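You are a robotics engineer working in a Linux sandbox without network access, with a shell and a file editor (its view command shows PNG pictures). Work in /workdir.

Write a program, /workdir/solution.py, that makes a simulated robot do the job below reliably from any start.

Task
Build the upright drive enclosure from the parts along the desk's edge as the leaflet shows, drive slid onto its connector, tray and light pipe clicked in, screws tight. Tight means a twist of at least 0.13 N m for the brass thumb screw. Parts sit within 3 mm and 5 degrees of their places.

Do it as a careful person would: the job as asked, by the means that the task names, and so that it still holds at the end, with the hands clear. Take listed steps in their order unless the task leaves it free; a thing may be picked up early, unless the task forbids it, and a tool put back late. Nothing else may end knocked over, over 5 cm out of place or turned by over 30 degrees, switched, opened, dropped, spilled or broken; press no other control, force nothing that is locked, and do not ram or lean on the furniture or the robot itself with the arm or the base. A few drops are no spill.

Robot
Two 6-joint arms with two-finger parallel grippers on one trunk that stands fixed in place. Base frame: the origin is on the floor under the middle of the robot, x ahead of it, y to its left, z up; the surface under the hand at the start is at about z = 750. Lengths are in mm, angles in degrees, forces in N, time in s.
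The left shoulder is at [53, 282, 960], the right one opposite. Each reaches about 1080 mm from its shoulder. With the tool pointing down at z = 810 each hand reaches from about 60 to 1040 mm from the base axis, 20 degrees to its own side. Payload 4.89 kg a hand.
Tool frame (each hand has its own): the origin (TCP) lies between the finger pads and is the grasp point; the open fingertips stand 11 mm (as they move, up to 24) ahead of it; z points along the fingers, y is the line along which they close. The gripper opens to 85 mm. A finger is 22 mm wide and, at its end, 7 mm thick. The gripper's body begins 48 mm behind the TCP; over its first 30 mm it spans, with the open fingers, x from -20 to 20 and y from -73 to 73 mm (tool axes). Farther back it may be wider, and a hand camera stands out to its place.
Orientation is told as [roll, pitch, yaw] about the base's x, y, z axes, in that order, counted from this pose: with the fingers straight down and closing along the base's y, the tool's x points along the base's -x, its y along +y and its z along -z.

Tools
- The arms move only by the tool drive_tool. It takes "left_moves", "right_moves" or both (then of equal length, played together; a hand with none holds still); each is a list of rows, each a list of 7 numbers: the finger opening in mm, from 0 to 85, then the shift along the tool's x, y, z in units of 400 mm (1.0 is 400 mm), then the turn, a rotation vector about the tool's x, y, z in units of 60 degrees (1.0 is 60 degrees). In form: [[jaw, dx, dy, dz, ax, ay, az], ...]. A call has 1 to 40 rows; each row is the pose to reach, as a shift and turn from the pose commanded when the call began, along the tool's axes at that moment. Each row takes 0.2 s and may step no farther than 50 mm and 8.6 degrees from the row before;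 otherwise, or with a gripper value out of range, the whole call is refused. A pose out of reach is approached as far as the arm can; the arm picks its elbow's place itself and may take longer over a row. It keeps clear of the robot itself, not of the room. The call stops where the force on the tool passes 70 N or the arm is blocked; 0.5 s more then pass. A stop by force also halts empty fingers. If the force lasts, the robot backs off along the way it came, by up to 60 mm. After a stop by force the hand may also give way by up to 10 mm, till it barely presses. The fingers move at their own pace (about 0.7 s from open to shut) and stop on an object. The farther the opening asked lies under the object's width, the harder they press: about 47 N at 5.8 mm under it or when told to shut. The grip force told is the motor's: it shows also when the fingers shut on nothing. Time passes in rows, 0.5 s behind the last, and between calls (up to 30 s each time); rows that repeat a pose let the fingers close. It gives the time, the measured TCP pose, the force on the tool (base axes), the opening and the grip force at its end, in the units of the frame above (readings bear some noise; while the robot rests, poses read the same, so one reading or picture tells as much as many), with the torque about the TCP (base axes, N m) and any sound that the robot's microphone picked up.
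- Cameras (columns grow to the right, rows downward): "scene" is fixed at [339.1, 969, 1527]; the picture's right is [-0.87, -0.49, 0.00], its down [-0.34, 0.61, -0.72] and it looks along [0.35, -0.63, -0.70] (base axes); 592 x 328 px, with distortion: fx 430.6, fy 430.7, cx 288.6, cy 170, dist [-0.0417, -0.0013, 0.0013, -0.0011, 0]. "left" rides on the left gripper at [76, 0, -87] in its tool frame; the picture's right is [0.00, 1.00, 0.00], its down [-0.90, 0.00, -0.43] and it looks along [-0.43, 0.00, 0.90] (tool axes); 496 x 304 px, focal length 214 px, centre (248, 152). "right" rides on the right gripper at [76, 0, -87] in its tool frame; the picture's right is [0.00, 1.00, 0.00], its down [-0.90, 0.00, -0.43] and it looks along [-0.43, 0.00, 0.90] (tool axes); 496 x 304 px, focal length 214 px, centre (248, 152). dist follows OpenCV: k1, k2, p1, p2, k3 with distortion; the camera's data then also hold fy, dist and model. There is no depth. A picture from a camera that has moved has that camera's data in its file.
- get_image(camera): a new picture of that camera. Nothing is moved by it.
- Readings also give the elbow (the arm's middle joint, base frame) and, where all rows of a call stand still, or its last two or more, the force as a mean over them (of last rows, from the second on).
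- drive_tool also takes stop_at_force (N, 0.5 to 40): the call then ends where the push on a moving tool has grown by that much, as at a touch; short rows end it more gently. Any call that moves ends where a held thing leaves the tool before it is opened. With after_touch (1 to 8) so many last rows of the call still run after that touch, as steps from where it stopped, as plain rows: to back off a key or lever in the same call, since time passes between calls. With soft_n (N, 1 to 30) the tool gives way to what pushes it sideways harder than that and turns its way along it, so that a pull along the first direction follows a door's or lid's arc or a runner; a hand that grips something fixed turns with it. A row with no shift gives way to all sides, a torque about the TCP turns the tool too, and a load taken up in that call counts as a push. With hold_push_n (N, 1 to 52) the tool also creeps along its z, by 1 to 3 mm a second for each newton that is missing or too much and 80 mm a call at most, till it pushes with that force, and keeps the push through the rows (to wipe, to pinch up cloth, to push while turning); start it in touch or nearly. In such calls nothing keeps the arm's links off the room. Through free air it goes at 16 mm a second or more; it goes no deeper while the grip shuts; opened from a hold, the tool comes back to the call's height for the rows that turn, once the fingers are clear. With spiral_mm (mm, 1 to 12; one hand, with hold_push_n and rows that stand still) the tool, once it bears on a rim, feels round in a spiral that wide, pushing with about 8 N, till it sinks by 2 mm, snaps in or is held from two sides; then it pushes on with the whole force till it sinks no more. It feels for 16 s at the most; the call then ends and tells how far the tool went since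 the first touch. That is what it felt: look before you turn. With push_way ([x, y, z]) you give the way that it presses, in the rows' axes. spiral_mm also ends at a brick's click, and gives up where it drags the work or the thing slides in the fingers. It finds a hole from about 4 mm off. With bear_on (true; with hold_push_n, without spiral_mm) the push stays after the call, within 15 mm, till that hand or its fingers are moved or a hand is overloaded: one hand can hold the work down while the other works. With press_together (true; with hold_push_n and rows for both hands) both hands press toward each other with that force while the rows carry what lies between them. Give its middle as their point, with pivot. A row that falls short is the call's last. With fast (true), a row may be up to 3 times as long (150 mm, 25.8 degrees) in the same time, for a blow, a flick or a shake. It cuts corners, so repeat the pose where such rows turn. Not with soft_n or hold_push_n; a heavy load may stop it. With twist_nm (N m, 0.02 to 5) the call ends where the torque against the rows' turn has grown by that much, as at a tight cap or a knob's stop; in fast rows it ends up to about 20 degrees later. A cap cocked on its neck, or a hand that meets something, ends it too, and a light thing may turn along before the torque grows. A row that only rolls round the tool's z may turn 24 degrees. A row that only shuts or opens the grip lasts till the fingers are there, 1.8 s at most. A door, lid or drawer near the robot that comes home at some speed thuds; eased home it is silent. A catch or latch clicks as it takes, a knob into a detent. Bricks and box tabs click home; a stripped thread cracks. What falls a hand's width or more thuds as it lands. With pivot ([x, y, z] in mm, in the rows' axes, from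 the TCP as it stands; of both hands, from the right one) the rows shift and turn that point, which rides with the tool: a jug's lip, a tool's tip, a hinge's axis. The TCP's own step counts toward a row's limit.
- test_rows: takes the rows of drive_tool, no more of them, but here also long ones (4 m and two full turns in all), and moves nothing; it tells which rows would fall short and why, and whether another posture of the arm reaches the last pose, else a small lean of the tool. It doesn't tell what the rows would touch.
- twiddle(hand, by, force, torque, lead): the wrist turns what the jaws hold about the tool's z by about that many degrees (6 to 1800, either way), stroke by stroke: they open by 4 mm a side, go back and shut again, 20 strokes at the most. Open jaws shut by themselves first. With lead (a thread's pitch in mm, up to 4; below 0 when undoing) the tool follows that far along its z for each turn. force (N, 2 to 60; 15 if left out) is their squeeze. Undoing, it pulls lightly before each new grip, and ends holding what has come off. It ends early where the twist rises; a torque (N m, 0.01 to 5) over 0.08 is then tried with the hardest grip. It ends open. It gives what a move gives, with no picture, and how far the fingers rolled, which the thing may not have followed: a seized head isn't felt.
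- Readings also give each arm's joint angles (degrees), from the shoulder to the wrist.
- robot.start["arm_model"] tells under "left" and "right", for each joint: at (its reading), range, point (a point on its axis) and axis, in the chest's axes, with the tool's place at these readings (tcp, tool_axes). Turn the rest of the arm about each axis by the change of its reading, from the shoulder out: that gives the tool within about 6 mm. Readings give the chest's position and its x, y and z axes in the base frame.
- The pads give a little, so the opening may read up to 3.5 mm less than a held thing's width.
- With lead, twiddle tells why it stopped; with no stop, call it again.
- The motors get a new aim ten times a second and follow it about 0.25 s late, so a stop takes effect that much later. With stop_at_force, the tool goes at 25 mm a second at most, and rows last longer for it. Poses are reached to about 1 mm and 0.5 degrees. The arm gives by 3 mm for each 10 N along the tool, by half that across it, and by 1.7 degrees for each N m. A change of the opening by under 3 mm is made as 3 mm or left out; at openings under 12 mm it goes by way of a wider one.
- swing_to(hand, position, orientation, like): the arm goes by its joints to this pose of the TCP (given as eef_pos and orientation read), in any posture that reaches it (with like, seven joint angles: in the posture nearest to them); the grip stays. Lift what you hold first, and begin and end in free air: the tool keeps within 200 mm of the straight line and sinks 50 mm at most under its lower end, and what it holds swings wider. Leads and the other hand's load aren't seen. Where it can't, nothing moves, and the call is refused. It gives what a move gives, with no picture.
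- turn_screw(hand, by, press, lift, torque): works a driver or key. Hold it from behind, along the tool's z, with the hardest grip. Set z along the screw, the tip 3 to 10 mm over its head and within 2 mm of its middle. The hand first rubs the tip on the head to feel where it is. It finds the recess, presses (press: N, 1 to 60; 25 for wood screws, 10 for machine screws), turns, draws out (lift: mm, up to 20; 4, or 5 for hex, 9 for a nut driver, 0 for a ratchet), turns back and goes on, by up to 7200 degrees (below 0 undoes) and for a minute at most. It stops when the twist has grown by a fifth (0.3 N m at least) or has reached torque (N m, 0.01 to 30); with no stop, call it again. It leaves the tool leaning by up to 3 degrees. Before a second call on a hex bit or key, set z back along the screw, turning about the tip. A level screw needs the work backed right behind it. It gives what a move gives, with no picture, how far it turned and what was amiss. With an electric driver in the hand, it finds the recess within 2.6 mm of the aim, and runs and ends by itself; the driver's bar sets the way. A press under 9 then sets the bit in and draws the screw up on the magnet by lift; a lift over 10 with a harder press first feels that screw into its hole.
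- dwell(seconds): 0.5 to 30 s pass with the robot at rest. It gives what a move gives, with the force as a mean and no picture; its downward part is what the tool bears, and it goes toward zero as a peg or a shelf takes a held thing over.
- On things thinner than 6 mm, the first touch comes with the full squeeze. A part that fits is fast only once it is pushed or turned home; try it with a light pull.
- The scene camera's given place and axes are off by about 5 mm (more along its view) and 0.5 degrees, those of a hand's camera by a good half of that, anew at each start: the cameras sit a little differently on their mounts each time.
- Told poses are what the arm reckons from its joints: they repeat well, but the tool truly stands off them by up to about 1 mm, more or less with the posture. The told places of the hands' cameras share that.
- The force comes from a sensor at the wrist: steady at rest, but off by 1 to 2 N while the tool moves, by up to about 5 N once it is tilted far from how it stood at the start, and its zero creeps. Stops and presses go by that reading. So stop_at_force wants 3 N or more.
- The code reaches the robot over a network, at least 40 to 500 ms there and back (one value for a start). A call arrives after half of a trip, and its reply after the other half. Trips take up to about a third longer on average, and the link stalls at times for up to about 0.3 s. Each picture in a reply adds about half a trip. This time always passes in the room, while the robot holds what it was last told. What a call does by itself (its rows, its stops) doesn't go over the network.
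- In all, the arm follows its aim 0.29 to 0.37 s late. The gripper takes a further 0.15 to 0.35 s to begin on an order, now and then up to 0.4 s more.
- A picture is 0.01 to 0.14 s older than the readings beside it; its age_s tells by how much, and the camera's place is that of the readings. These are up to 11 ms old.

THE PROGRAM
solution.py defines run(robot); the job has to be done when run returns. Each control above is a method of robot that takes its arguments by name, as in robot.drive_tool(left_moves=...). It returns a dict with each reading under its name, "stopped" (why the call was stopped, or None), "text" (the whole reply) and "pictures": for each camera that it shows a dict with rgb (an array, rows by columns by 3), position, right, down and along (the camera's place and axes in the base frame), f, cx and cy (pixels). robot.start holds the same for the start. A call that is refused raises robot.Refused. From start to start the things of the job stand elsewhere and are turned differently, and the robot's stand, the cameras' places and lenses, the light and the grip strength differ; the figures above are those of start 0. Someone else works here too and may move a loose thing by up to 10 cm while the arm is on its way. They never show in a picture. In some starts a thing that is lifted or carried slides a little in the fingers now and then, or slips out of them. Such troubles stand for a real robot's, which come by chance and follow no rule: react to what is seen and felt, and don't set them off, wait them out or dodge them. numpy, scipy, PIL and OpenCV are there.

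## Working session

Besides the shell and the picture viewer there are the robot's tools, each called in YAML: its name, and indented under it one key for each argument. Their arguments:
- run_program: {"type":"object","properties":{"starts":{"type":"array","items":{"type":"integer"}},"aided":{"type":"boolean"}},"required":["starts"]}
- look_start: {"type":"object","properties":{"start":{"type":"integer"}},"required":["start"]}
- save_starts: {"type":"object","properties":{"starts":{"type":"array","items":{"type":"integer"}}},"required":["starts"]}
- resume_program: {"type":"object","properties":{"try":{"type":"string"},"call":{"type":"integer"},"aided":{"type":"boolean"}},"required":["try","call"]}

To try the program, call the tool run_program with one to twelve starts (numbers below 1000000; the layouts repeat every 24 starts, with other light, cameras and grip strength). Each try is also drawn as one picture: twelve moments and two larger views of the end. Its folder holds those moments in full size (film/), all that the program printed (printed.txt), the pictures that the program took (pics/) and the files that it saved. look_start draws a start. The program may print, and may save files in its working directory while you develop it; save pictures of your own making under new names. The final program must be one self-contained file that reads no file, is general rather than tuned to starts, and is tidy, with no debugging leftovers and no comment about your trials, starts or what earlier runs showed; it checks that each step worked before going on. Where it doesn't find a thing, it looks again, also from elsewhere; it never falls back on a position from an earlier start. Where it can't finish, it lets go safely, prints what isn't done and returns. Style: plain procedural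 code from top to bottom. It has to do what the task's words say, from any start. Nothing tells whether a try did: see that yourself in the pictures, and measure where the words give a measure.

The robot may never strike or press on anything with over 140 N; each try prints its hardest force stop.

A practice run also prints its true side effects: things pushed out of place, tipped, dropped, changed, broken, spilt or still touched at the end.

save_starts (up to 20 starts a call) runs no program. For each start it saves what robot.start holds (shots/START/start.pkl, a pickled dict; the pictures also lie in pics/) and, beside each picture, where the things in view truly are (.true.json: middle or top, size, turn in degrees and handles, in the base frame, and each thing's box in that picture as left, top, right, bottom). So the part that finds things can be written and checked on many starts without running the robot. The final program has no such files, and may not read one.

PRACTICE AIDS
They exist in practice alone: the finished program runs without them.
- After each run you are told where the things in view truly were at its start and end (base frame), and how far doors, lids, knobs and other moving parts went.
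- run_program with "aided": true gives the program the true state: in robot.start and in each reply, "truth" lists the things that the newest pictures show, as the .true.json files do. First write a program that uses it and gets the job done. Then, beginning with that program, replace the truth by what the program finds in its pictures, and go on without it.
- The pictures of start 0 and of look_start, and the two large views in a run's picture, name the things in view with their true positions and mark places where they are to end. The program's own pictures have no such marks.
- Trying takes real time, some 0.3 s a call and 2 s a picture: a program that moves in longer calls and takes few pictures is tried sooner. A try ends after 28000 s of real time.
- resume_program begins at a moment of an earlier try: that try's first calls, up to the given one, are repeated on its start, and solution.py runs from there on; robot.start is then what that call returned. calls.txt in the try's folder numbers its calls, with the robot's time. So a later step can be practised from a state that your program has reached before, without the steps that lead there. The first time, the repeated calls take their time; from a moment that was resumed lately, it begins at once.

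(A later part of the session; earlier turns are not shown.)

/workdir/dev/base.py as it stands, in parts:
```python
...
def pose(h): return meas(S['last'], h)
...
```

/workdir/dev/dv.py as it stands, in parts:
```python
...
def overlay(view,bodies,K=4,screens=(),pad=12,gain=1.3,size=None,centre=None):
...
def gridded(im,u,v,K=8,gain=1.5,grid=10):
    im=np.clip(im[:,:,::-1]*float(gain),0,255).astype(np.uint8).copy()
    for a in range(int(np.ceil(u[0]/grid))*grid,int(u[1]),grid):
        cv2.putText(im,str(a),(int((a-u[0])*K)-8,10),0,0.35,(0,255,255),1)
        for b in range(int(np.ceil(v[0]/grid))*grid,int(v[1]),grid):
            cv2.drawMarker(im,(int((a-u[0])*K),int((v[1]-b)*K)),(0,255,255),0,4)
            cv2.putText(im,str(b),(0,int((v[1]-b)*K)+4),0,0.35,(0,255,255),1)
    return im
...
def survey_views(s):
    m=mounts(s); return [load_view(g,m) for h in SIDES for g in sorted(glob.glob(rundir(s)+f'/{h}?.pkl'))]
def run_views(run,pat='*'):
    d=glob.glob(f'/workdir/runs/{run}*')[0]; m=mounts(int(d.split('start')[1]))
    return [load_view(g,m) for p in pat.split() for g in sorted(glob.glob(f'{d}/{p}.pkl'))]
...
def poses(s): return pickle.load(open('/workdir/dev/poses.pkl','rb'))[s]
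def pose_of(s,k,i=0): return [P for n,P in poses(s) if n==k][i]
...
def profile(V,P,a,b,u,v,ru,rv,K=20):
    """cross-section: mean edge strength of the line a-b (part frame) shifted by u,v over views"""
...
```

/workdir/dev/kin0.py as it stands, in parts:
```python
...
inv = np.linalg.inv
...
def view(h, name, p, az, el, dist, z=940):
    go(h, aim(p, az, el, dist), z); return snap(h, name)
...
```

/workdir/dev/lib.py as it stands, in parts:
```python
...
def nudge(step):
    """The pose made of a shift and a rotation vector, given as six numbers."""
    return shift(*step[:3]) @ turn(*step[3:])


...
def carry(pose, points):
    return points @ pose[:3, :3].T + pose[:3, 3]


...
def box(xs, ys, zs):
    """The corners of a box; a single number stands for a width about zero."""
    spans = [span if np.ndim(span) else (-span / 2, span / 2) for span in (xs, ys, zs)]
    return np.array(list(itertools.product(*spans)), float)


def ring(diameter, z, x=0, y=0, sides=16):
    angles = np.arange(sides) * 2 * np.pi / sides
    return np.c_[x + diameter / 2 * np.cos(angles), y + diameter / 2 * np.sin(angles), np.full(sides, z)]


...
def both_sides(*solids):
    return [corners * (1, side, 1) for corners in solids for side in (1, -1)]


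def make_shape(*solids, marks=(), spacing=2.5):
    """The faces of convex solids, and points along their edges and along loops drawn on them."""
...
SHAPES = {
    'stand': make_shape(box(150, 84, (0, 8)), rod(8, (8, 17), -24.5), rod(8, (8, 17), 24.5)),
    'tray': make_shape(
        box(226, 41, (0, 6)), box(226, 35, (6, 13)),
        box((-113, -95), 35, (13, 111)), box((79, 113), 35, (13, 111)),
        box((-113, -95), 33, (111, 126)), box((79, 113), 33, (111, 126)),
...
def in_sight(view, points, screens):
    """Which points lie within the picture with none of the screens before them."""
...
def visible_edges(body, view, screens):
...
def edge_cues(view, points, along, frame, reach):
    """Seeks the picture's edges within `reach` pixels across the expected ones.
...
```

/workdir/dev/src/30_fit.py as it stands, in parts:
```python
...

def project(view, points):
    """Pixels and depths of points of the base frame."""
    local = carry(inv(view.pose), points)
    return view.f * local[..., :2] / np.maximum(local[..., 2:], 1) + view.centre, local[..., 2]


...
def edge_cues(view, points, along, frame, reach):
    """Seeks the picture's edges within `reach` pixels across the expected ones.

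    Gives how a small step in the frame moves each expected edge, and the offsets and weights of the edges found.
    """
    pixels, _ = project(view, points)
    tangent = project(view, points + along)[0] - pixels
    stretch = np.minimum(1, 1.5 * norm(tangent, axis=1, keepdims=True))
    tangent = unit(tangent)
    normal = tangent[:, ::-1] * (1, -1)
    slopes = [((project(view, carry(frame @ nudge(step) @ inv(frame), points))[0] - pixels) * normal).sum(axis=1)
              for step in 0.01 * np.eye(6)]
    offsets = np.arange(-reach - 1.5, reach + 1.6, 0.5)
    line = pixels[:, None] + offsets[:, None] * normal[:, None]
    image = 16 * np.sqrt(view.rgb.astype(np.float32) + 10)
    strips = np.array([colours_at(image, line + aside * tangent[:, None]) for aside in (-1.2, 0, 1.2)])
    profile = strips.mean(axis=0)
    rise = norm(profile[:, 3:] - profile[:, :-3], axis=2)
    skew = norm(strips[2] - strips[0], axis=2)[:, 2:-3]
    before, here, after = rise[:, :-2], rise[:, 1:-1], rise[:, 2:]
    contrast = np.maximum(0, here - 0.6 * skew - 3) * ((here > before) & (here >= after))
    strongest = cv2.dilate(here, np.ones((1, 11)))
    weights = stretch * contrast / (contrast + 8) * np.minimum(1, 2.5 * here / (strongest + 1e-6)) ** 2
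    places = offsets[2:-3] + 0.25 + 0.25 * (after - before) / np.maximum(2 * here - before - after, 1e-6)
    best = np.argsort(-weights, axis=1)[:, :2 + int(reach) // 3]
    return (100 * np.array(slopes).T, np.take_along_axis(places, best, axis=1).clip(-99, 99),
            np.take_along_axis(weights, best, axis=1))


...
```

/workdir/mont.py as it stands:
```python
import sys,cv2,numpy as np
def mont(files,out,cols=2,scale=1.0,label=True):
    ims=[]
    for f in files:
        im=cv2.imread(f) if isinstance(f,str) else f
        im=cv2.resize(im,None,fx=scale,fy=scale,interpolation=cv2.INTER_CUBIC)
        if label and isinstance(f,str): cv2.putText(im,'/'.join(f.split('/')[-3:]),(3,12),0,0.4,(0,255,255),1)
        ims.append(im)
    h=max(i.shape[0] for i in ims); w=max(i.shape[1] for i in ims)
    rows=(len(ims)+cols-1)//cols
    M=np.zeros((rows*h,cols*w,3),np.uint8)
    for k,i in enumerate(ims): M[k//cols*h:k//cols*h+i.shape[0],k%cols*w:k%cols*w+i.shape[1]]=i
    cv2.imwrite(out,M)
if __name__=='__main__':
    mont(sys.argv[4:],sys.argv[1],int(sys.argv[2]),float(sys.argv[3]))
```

View /workdir/v/a.png

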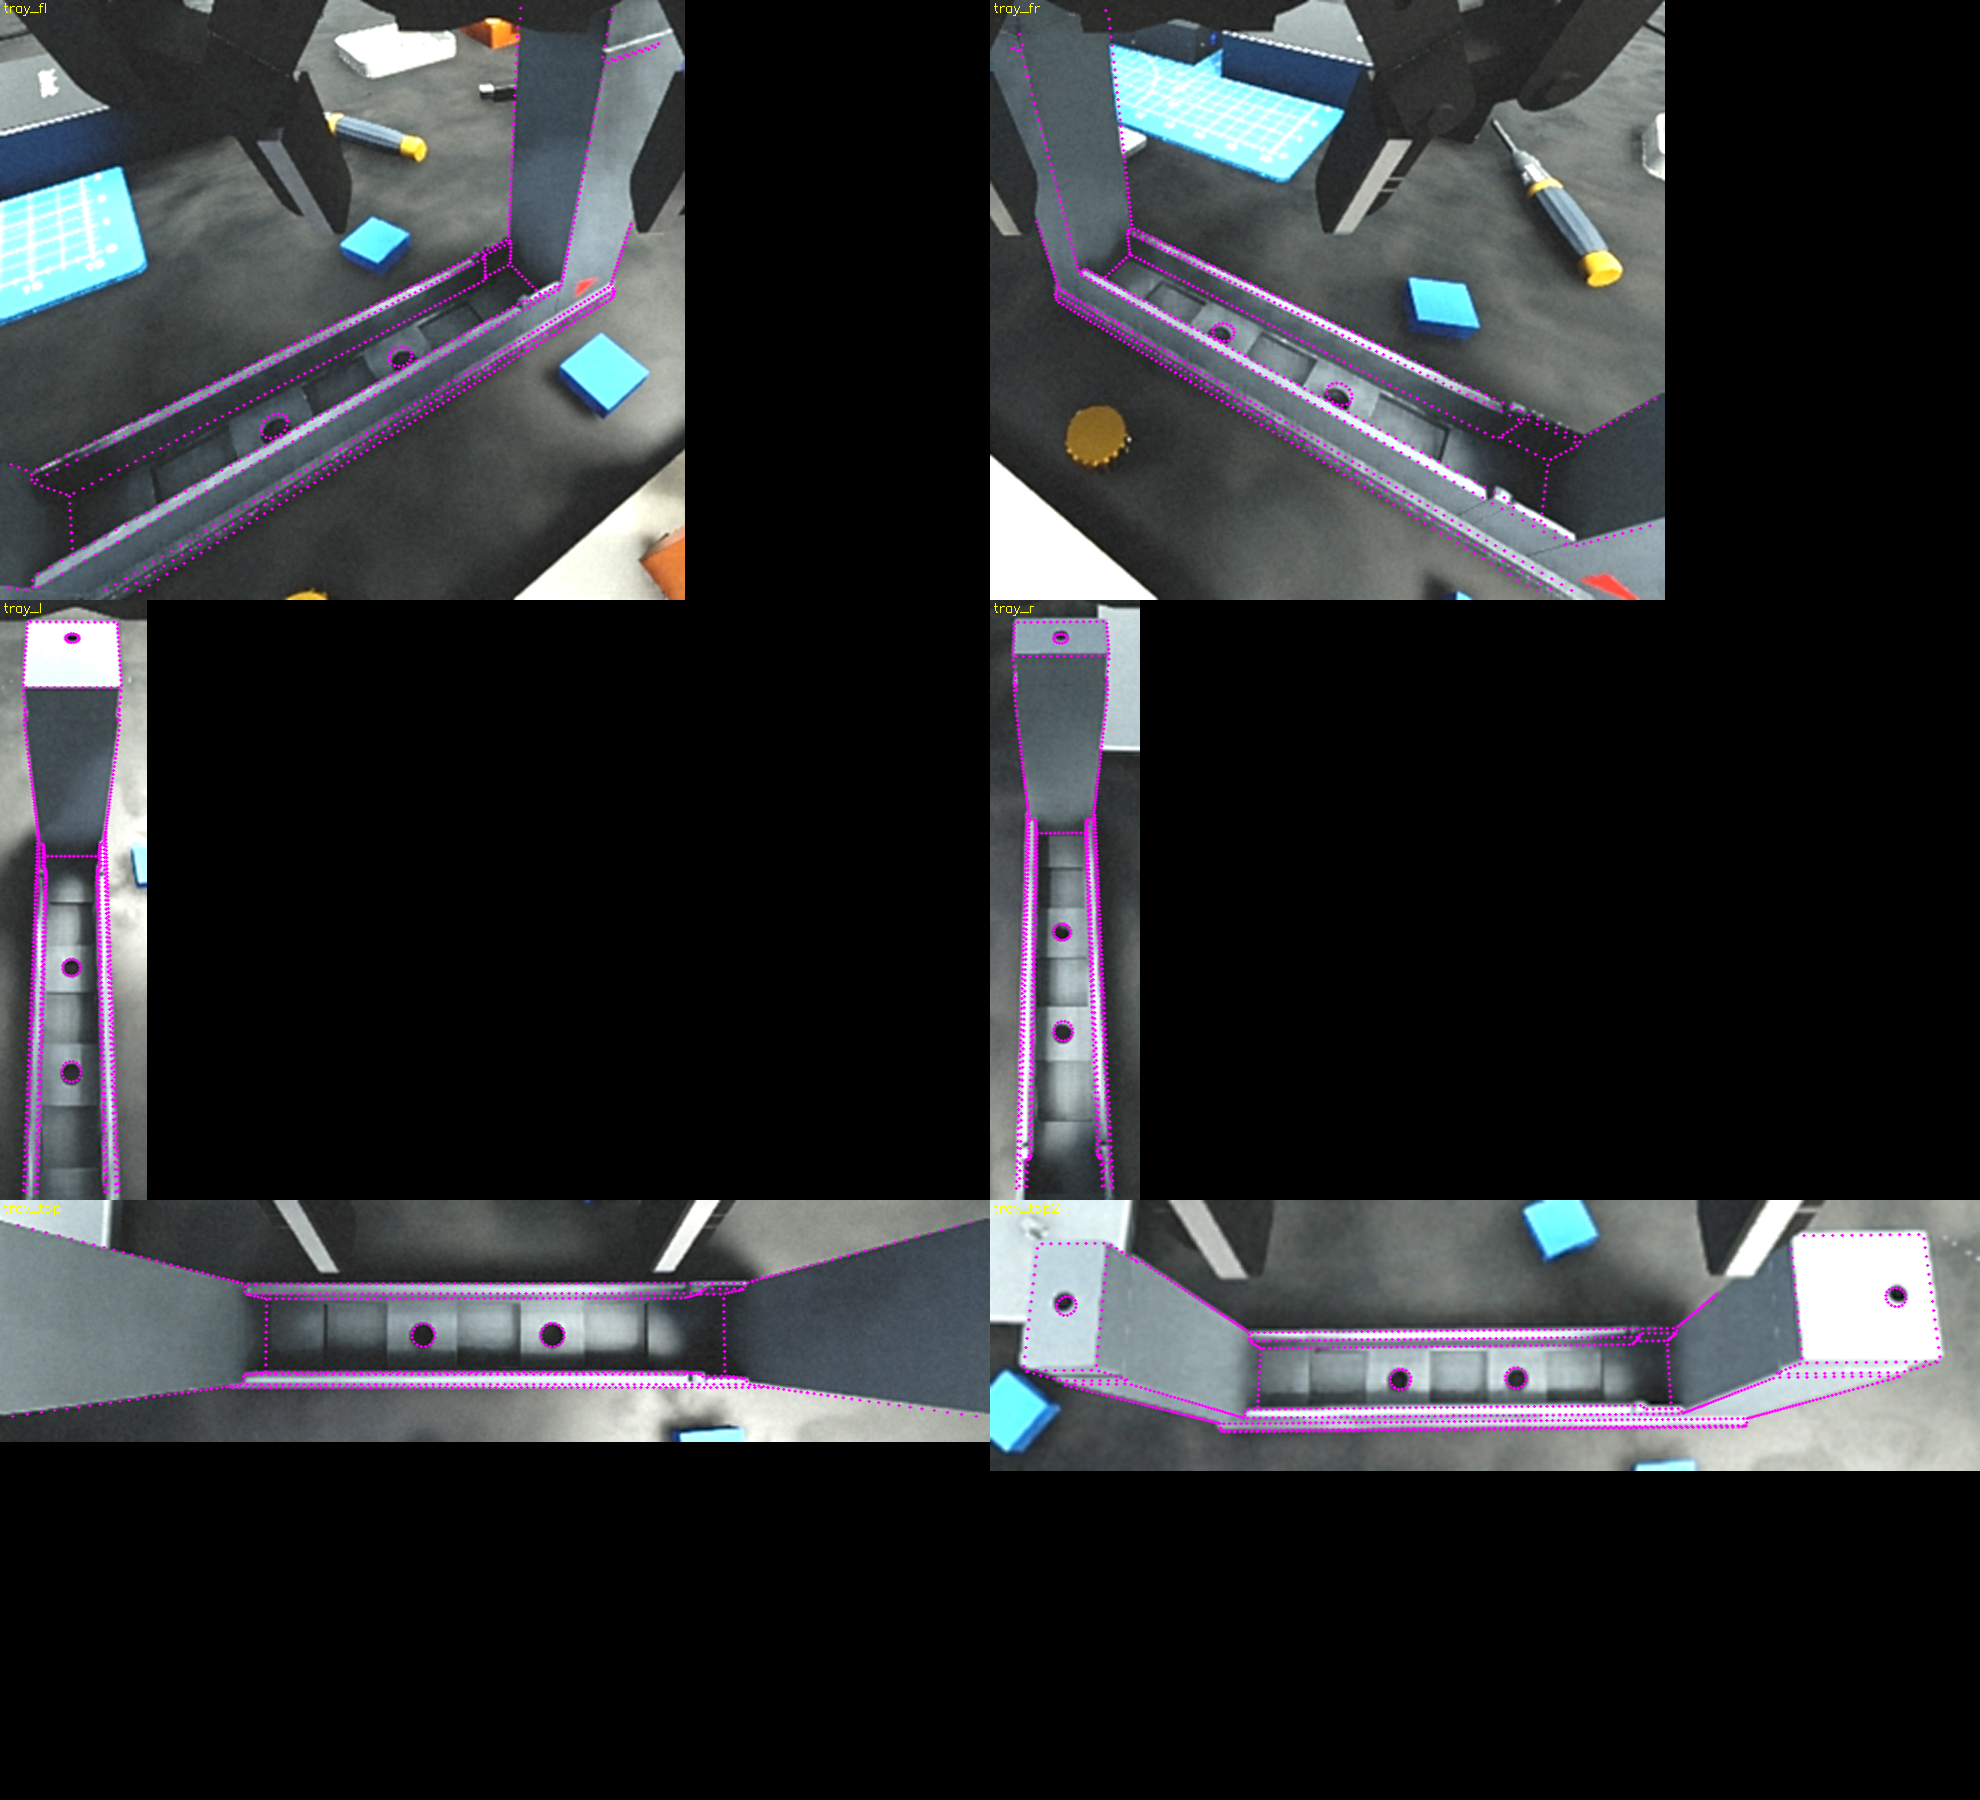

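```bash
cd /workdir && cat > dev/dims.py <<'E'
from dv import *
from scipy.spatial import cKDTree
def dataset(k,starts=range(24),extra=(),nv=4):
    D=[]
    for s in starts:
        V=survey_views(s); PS=poses(s)
        for n,P in PS:
            if n!=k: continue
            c=carry(P,SHAPES[k].middle)[None]
            vs=sorted([v for v in V if in_sight(v,c,v.hand)[0]],key=lambda v:norm(v.pose[:3,3]-c))[:nv]
            sc=[(SHAPES[m],Q) for m,Q in PS if Q is not P and norm(Q[:3,3]-P[:3,3])<180 and SHAPES[m].radius>40]
            D.append([P,vs,sc,1.0])
    for run,pat,s,i,wt in extra:
        PS=poses(s); P=pose_of(s,k,i)
        sc=[(SHAPES[m],Q) for m,Q in PS if m!=k and norm(Q[:3,3]-P[:3,3])<180 and SHAPES[m].radius>40]
        D.append([P,run_views(run,pat),sc,wt])
    return D
def dimfit(f,p,D,widths=(1.5,1.2,1,.8,.7,.6,.6,.5),fixed=(),vs=(.4,.05)):
    names=[n for n in p if n not in fixed]; n=len(names)
    for d in D:
        for v in d[1]:
            if not hasattr(v,'off'): v.off={}
            v.off.setdefault(id(d),np.zeros(6))
    for width in widths:
        sh=f(**p); dP=[]
        for k in names:
            s2=f(**{**p,k:p[k]+1e-3}); dd,i=cKDTree(s2.points).query(sh.points); dP.append((s2.points[i]-sh.points)*1e3*(dd<0.01)[:,None])
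        dP=np.array(dP); tree=cKDTree(sh.points); H=np.eye(n)*0.3; g=np.zeros(n); back=[]; M=[]
        for d in D:
            P,V,sc,wt=d; m=n+6+6*len(V); A=np.zeros((m,m)); b=np.zeros(m)
            A[n:n+6,n:n+6]+=np.eye(6)*0.3
            for j,v in enumerate(V):
                o=v.off[id(d)]; Q=P@nudge(o); sl=slice(n+6+6*j,n+12+6*j)
                pr=np.repeat(vs,3)**-2.; A[sl,sl]+=np.diag(pr); b[sl]-=pr*o
                pts,al=visible_edges((sh,Q),v,[*v.hand,*sc])
                if len(pts)<5: continue
                J,pl,w=edge_cues(v,pts,al,Q,4); idx=tree.query(carry(inv(Q),pts))[1]
                k=w*np.exp(-.5*(pl/width)**2); r=np.take_along_axis(pl,k.argmax(1)[:,None],1)[:,0]; k=k.max(1); M.append(k.mean())
                F=np.zeros((len(pts),m)); F[:,:n]=np.einsum('pnc,nc->np',dP[:,idx],J[:,:3]); F[:,n:n+6]=J; F[:,sl]=J
                A+=(F.T*k)@F; b+=(k*r)@F
            Ai=inv(A[n:,n:]); H+=wt*(A[:n,:n]-A[:n,n:]@Ai@A[n:,:n]); g+=wt*(b[:n]-A[:n,n:]@Ai@b[n:]); back.append((Ai@b[n:],Ai@A[n:,:n]))
        x=np.linalg.solve(H,g)
        for d,(u,W) in zip(D,back):
            y=(u-W@x).reshape(-1,6); d[0]=d[0]@nudge(y[0])
            for v,o in zip(d[1],y[1:]): v.off[id(d)]=v.off[id(d)]+o
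        p={**p,**{k:p[k]+e for k,e in zip(names,x)}}
    print('match %.3f'%np.mean(M),', '.join(f'{k}={p[k]:.2f}±{s:.2f}' for k,s in zip(names,np.sqrt(np.diag(inv(H))))))
    return p
def show(f,p,d,names=None,**kw):
    sh=f(**p); return [i for i in (overlay(v,[(sh,d[0]@nudge(v.off[id(d)]))],screens=d[2],**kw) for v in d[1] if not names or v.name in names) if i is not None]
E
cat > /tmp/a.py <<'E'
from dims import *
def tray(L,lw,lz,w,fz,a,b,sz,tw,H,wi,wz,hd,hx1,hx2,pd,p1,p2,k1,k2,k3,kl):
    return make_shape(box(L,lw,(0,lz)),box(L,w,(lz,fz)),box((-L/2,a),w,(fz,sz)),box((b,L/2),w,(fz,sz)),box((-L/2,a),tw,(sz,H)),box((b,L/2),tw,(sz,H)),
      *both_sides(box((a,60),(wi/2,w/2),(fz,wz))),marks=[ring(hd,H,hx1),ring(hd,H,hx2),ring(pd,fz,p1),ring(pd,fz,p2)]+[np.array([(k-kl/2,-12,fz),(k+kl/2,-12,fz),(k+kl/2,12,fz),(k-kl/2,12,fz)]) for k in(k1,k2,k3)],spacing=2.37)
p=dict(L=226,lw=41,lz=6,w=35,fz=11,a=-95,b=79,sz=112,tw=33,H=126,wi=28,wz=27,hd=4.5,hx1=-104,hx2=104,pd=9,p1=-35,p2=14,k1=-59.5,k2=-10.5,k3=38.5,kl=25)
D=dataset('tray',[],[('007','tray_*',19,0,1),('006','tray_*',7,0,1)])
p=dimfit(tray,p,D,widths=(2,1.5,1.5,1.2,1,.8,.7,.6,.6,.5),fixed=('L','H'))
D2=dataset('tray')
q=dimfit(tray,p,D2,fixed=('H',))
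d=D[0]
ims=[gridded(profile(d[1],d[0],(-80,0,0),(50,0,0),np.array([0,1,0]),np.array([0,0,1]),(-25,25),(-5,35),16),(-25,25),(-5,35),16,1,5)]
ims+=show(tray,p,d,['tray_fr'],centre=carry(d[0],np.array([68,0,20])),pad=55,size=(800,640),gain=2)
ims+=show(tray,p,d,['tray_top'],centre=carry(d[0],np.array([58,0,20])),pad=40,size=(800,640),gain=2)
ims+=show(tray,p,d,['tray_fl'],centre=carry(d[0],np.array([68,0,20])),pad=35,size=(800,640),gain=2)
mont(ims,'v/a.png',2,1)
E
time dev/py /tmp/a.py
```

```text
Traceback (most recent call last):
  File "/tmp/a.py", line 6, in <module>
    D=dataset('tray',[],[('007','tray_*',19,0,1),('006','tray_*',7,0,1)])
  File "/workdir/dev/dims.py", line 16, in dataset
    D.append([P,run_views(run,pat),sc,wt])
                ~~~~~~~~~^^^^^^^^^
  File "/workdir/dev/dv.py", line 51, in run_views
    return [load_view(g,m) for p in pat.split() for g in sorted(glob.glob(f'{d}/{p}.pkl'))]
            ~~~~~~~~~^^^^^
  File "/workdir/dev/dv.py", line 12, in load_view
    d=pickle.load(open(f,'rb')); (h,c),=d['pictures'].items(); r=d['last']
                                                                 ~^^^^^^^^
KeyError: 'last'

real	0m0.673s
user	0m0.483s
sys	0m0.077s
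```

View /workdir/v/a.png

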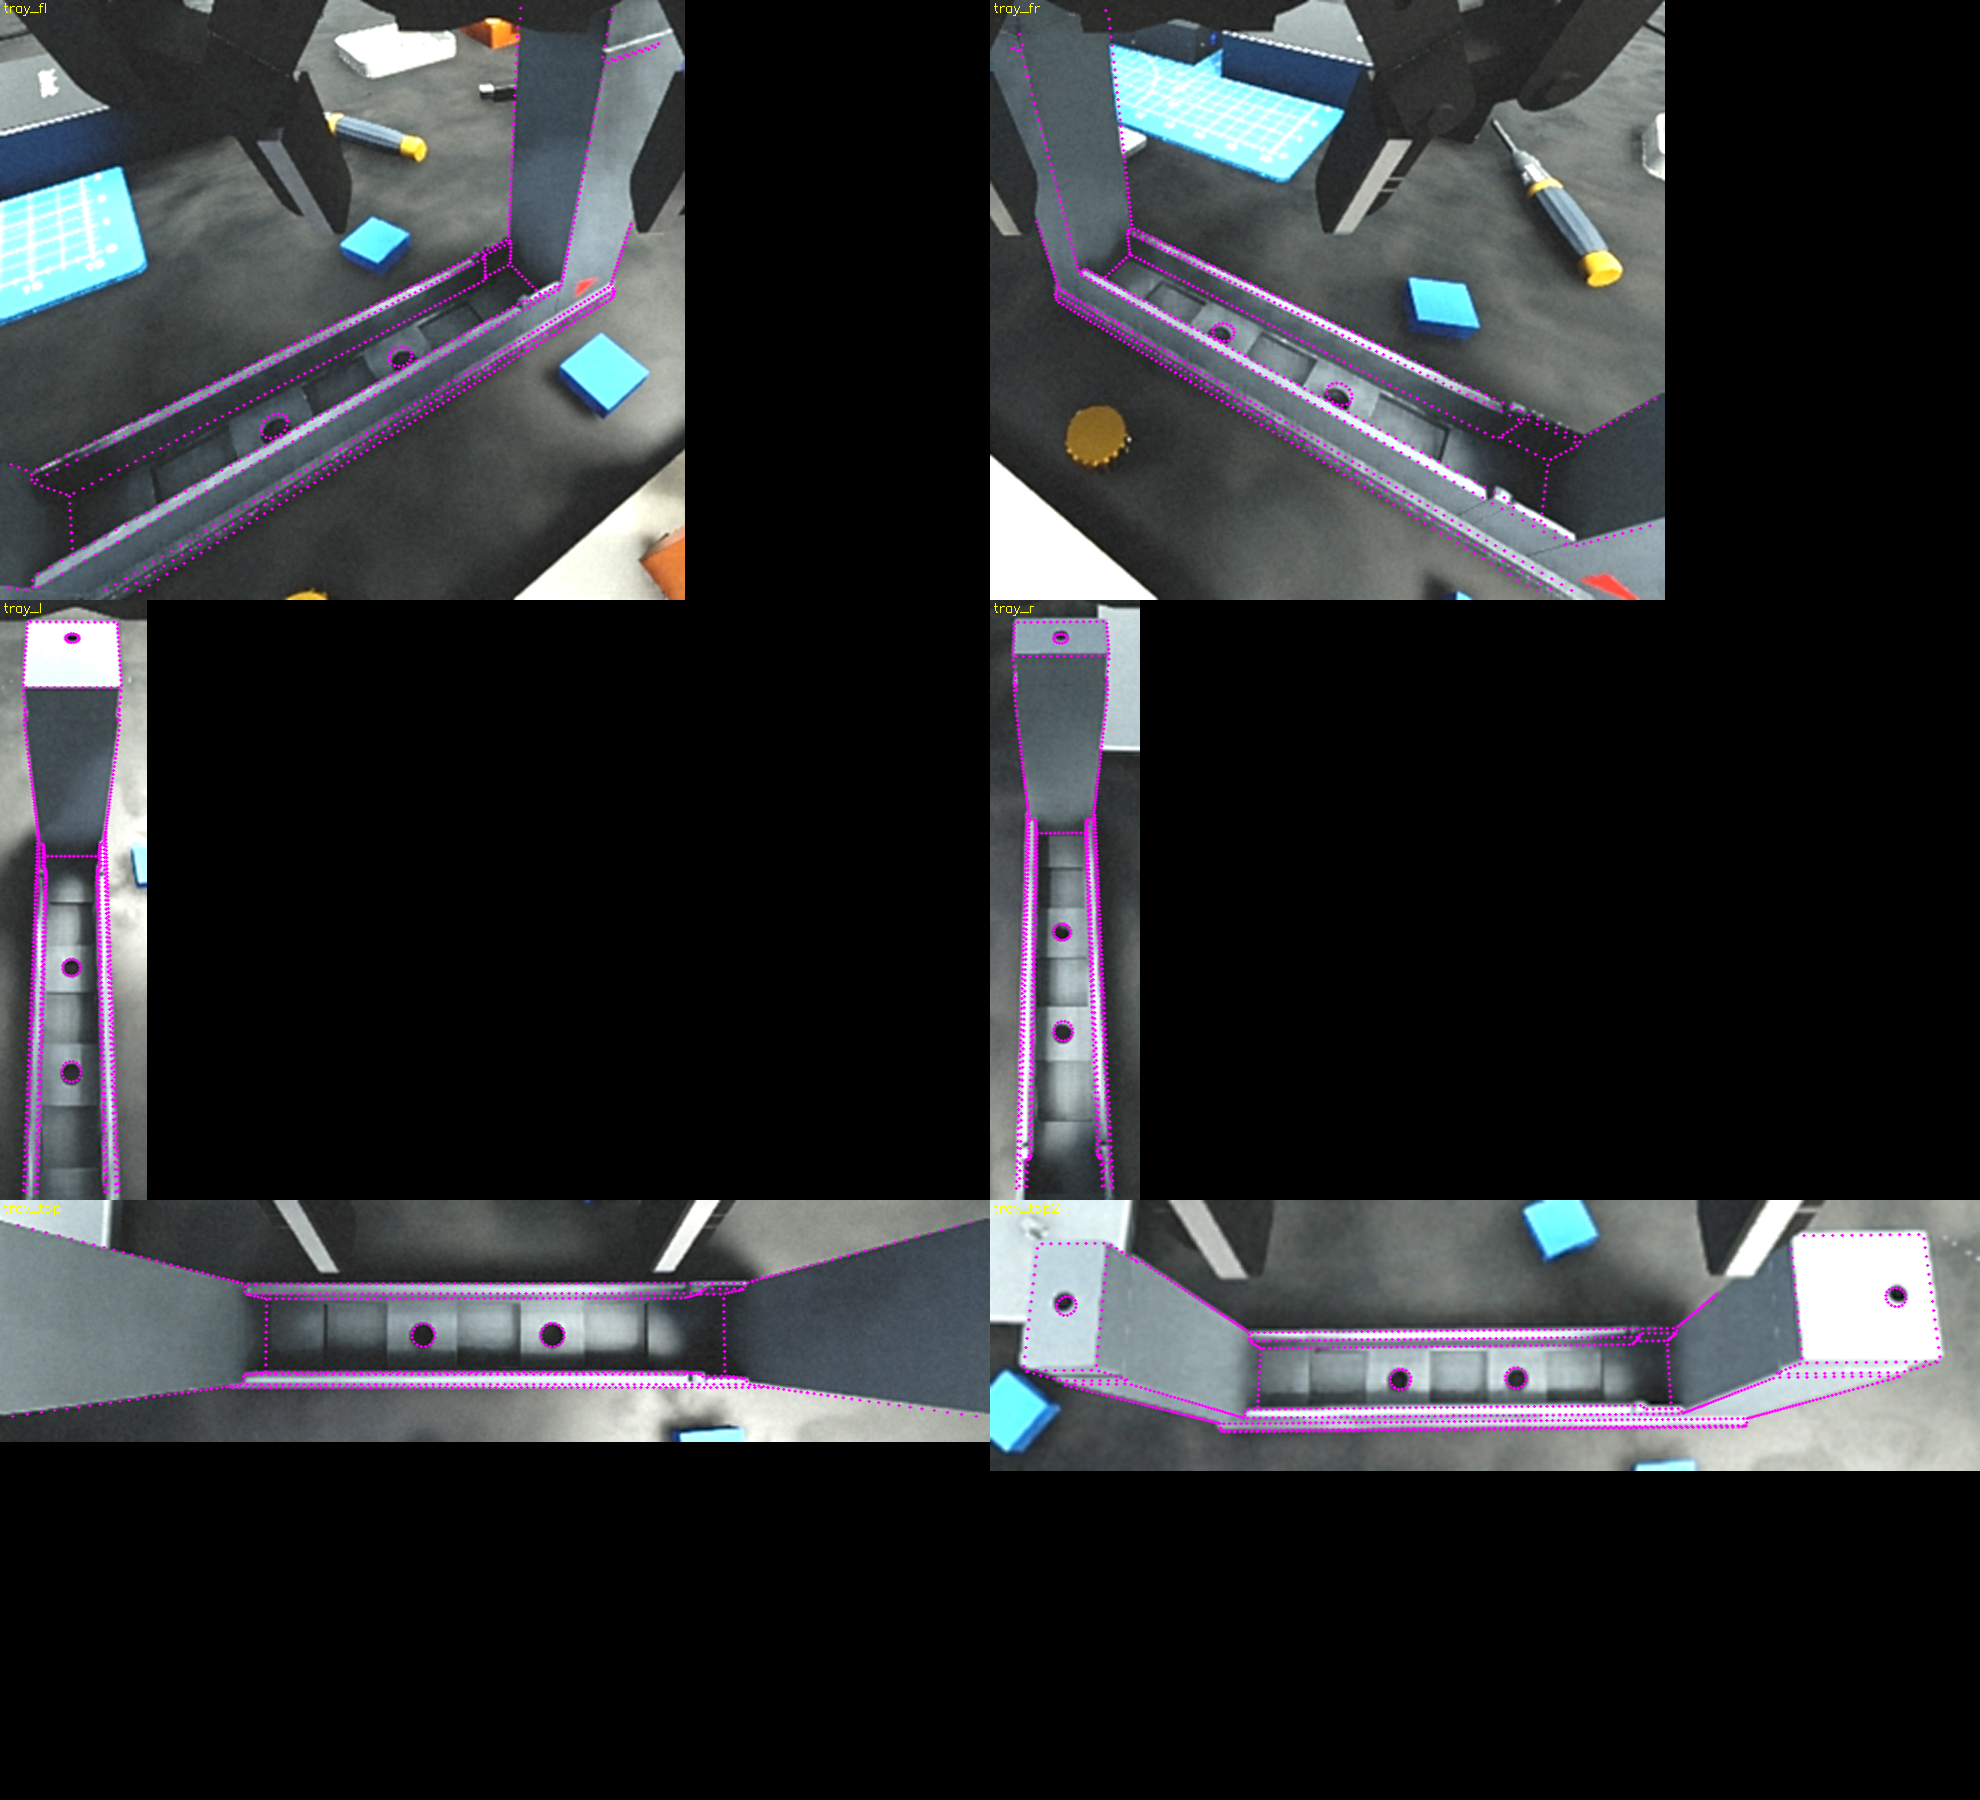

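```bash
cd /workdir && sed -i "s/; r=d\['last'\]/; r=d.get('last',{h+'_gripper_width':85}); reading=reading and 'last' in d/" dev/dv.py && time dev/py /tmp/a.py; cp /tmp/a.py dev/dim_tray.py
```

```text
match 0.579 lw=40.94±0.08, lz=7.28±0.13, w=34.50±0.05, fz=7.82±0.14, a=-94.95±0.12, b=79.28±0.09, sz=112.62±0.15, tw=32.61±0.10, wi=27.57±0.05, wz=25.20±0.12, hd=4.32±0.16, hx1=-103.92±0.24, hx2=104.08±0.17, pd=9.30±0.12, p1=-35.84±0.14, p2=15.11±0.13, k1=-61.86±0.13, k2=-9.90±0.11, k3=40.07±0.11, kl=25.14±0.09
match 0.464 L=226.06±0.07, lw=40.77±0.07, lz=7.58±0.04, w=33.91±0.05, fz=7.72±0.09, a=-94.34±0.04, b=78.44±0.04, sz=111.89±0.11, tw=32.82±0.08, wi=28.07±0.06, wz=27.36±0.03, hd=3.72±0.10, hx1=-103.77±0.12, hx2=103.80±0.11, pd=7.99±0.15, p1=-35.99±0.16, p2=14.86±0.15, k1=-62.08±0.14, k2=-10.13±0.12, k3=39.82±0.14, kl=25.33±0.14
real	0m23.794s
user	0m21.344s
sys	0m2.072s
```

```bash
cd /workdir && python3 - <<'E'
p='/workdir/dev/src/30_fit.py'
s=open(p).read()
s=s.replace("""    image = 16 * np.sqrt(view.rgb.astype(np.float32) + 10)
""","""    image = (view.rgb.astype(np.float32) / 64) ** GAMMA * 64 / GAMMA
""").replace("""    contrast = np.maximum(0, here - 0.6 * skew - 3) * ((here > before) & (here >= after))
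    strongest = cv2.dilate(here, np.ones((1, 11)))
    weights = stretch * contrast / (contrast + 8) * np.minimum(1, 2.5 * here / (strongest + 1e-6)) ** 2
""","""    level = (np.maximum(profile[:, 4:-1] + profile[:, 1:-4], 0).mean(axis=2) / 128 * GAMMA + 0.2 ** GAMMA) ** (1 - 0.5 / GAMMA)
    contrast = np.maximum(0, (here - 0.6 * skew) / level - 3) * ((here > before) & (here >= after))
    strongest = cv2.dilate(contrast, np.ones((1, 11)))
    weights = stretch * contrast / (contrast + 8) * np.minimum(1, 2.5 * contrast / (strongest + 1e-6)) ** 2
""").replace("def project(","GAMMA = 1\ndef project(")
open(p,'w').write(s)
s=open('/workdir/dev/dim_tray.py').read()
s=s[:s.index('p=dict')]+"""p=dict(L=226,lw=41,lz=7.5,w=34.5,fz=7.9,a=-95,b=79,sz=112,tw=32.6,H=126,wi=27.6,wz=26,hd=4.5,hx1=-104,hx2=104,pd=9,p1=-36,p2=15,k1=-61.5,k2=-10.5,k3=40.5,kl=25)
lib.GAMMA=float(sys.argv[1])
D=dataset('tray',[],[('007','tray_*',19,0,1),('006','tray_*',7,0,1)])
p=dimfit(tray,p,D,fixed=('L','H'))
D2=dataset('tray')
q=dimfit(tray,p,D2,fixed=('H',))
dimfit(lambda w,h:make_shape(box(w,w,(0,h)),spacing=1.37),dict(w=24,h=10),dataset('pad',range(10)))
"""
open('/tmp/b.py','w').write(s)
E
dev/py /tmp/b.py 1 > /tmp/o1 & dev/py /tmp/b.py 2.2; wait; cat /tmp/o1
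```

```text
match 0.559 lw=40.76±0.08, lz=7.20±0.13, w=34.38±0.05, fz=7.62±0.14, a=-94.98±0.12, b=79.28±0.09, sz=112.53±0.15, tw=32.51±0.10, wi=27.86±0.05, wz=25.11±0.12, hd=5.00±0.16, hx1=-103.96±0.24, hx2=104.10±0.16, pd=9.75±0.12, p1=-35.87±0.14, p2=15.13±0.14, k1=-61.92±0.13, k2=-9.89±0.11, k3=40.12±0.12, kl=25.27±0.09
match 0.495 L=225.48±0.07, lw=40.22±0.07, lz=7.31±0.04, w=34.17±0.05, fz=7.10±1.83, a=-94.80±0.04, b=78.85±0.04, sz=112.29±0.11, tw=32.47±0.07, wi=28.30±0.07, wz=26.54±0.03, hd=4.51±0.10, hx1=-103.84±0.11, hx2=103.84±0.11, pd=9.23±1.83, p1=-36.08±1.83, p2=14.93±1.83, k1=-62.00±1.83, k2=-10.12±1.83, k3=39.74±1.83, kl=25.42±1.83
match 0.697 w=24.23±0.04, h=0.02±0.16
match 0.576 lw=40.88±0.08, lz=7.25±0.13, w=34.46±0.05, fz=7.76±0.14, a=-94.97±0.12, b=79.27±0.09, sz=112.57±0.15, tw=32.59±0.10, wi=27.66±0.05, wz=25.17±0.12, hd=4.59±0.16, hx1=-103.95±0.24, hx2=104.08±0.16, pd=9.45±0.12, p1=-35.86±0.14, p2=15.11±0.13, k1=-61.89±0.13, k2=-9.91±0.11, k3=40.07±0.11, kl=25.18±0.09
match 0.489 L=225.83±0.07, lw=40.60±0.07, lz=7.52±0.04, w=34.09±0.05, fz=7.33±1.83, a=-94.47±0.04, b=78.56±0.04, sz=111.94±0.11, tw=32.74±0.08, wi=28.10±0.07, wz=27.10±0.03, hd=4.01±0.10, hx1=-103.79±0.11, hx2=103.82±0.11, pd=8.41±1.83, p1=-36.05±1.83, p2=14.89±1.83, k1=-62.08±1.83, k2=-10.14±1.83, k3=39.78±1.83, kl=25.36±1.83
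match 0.670 w=24.96±0.04, h=0.02±0.16
```

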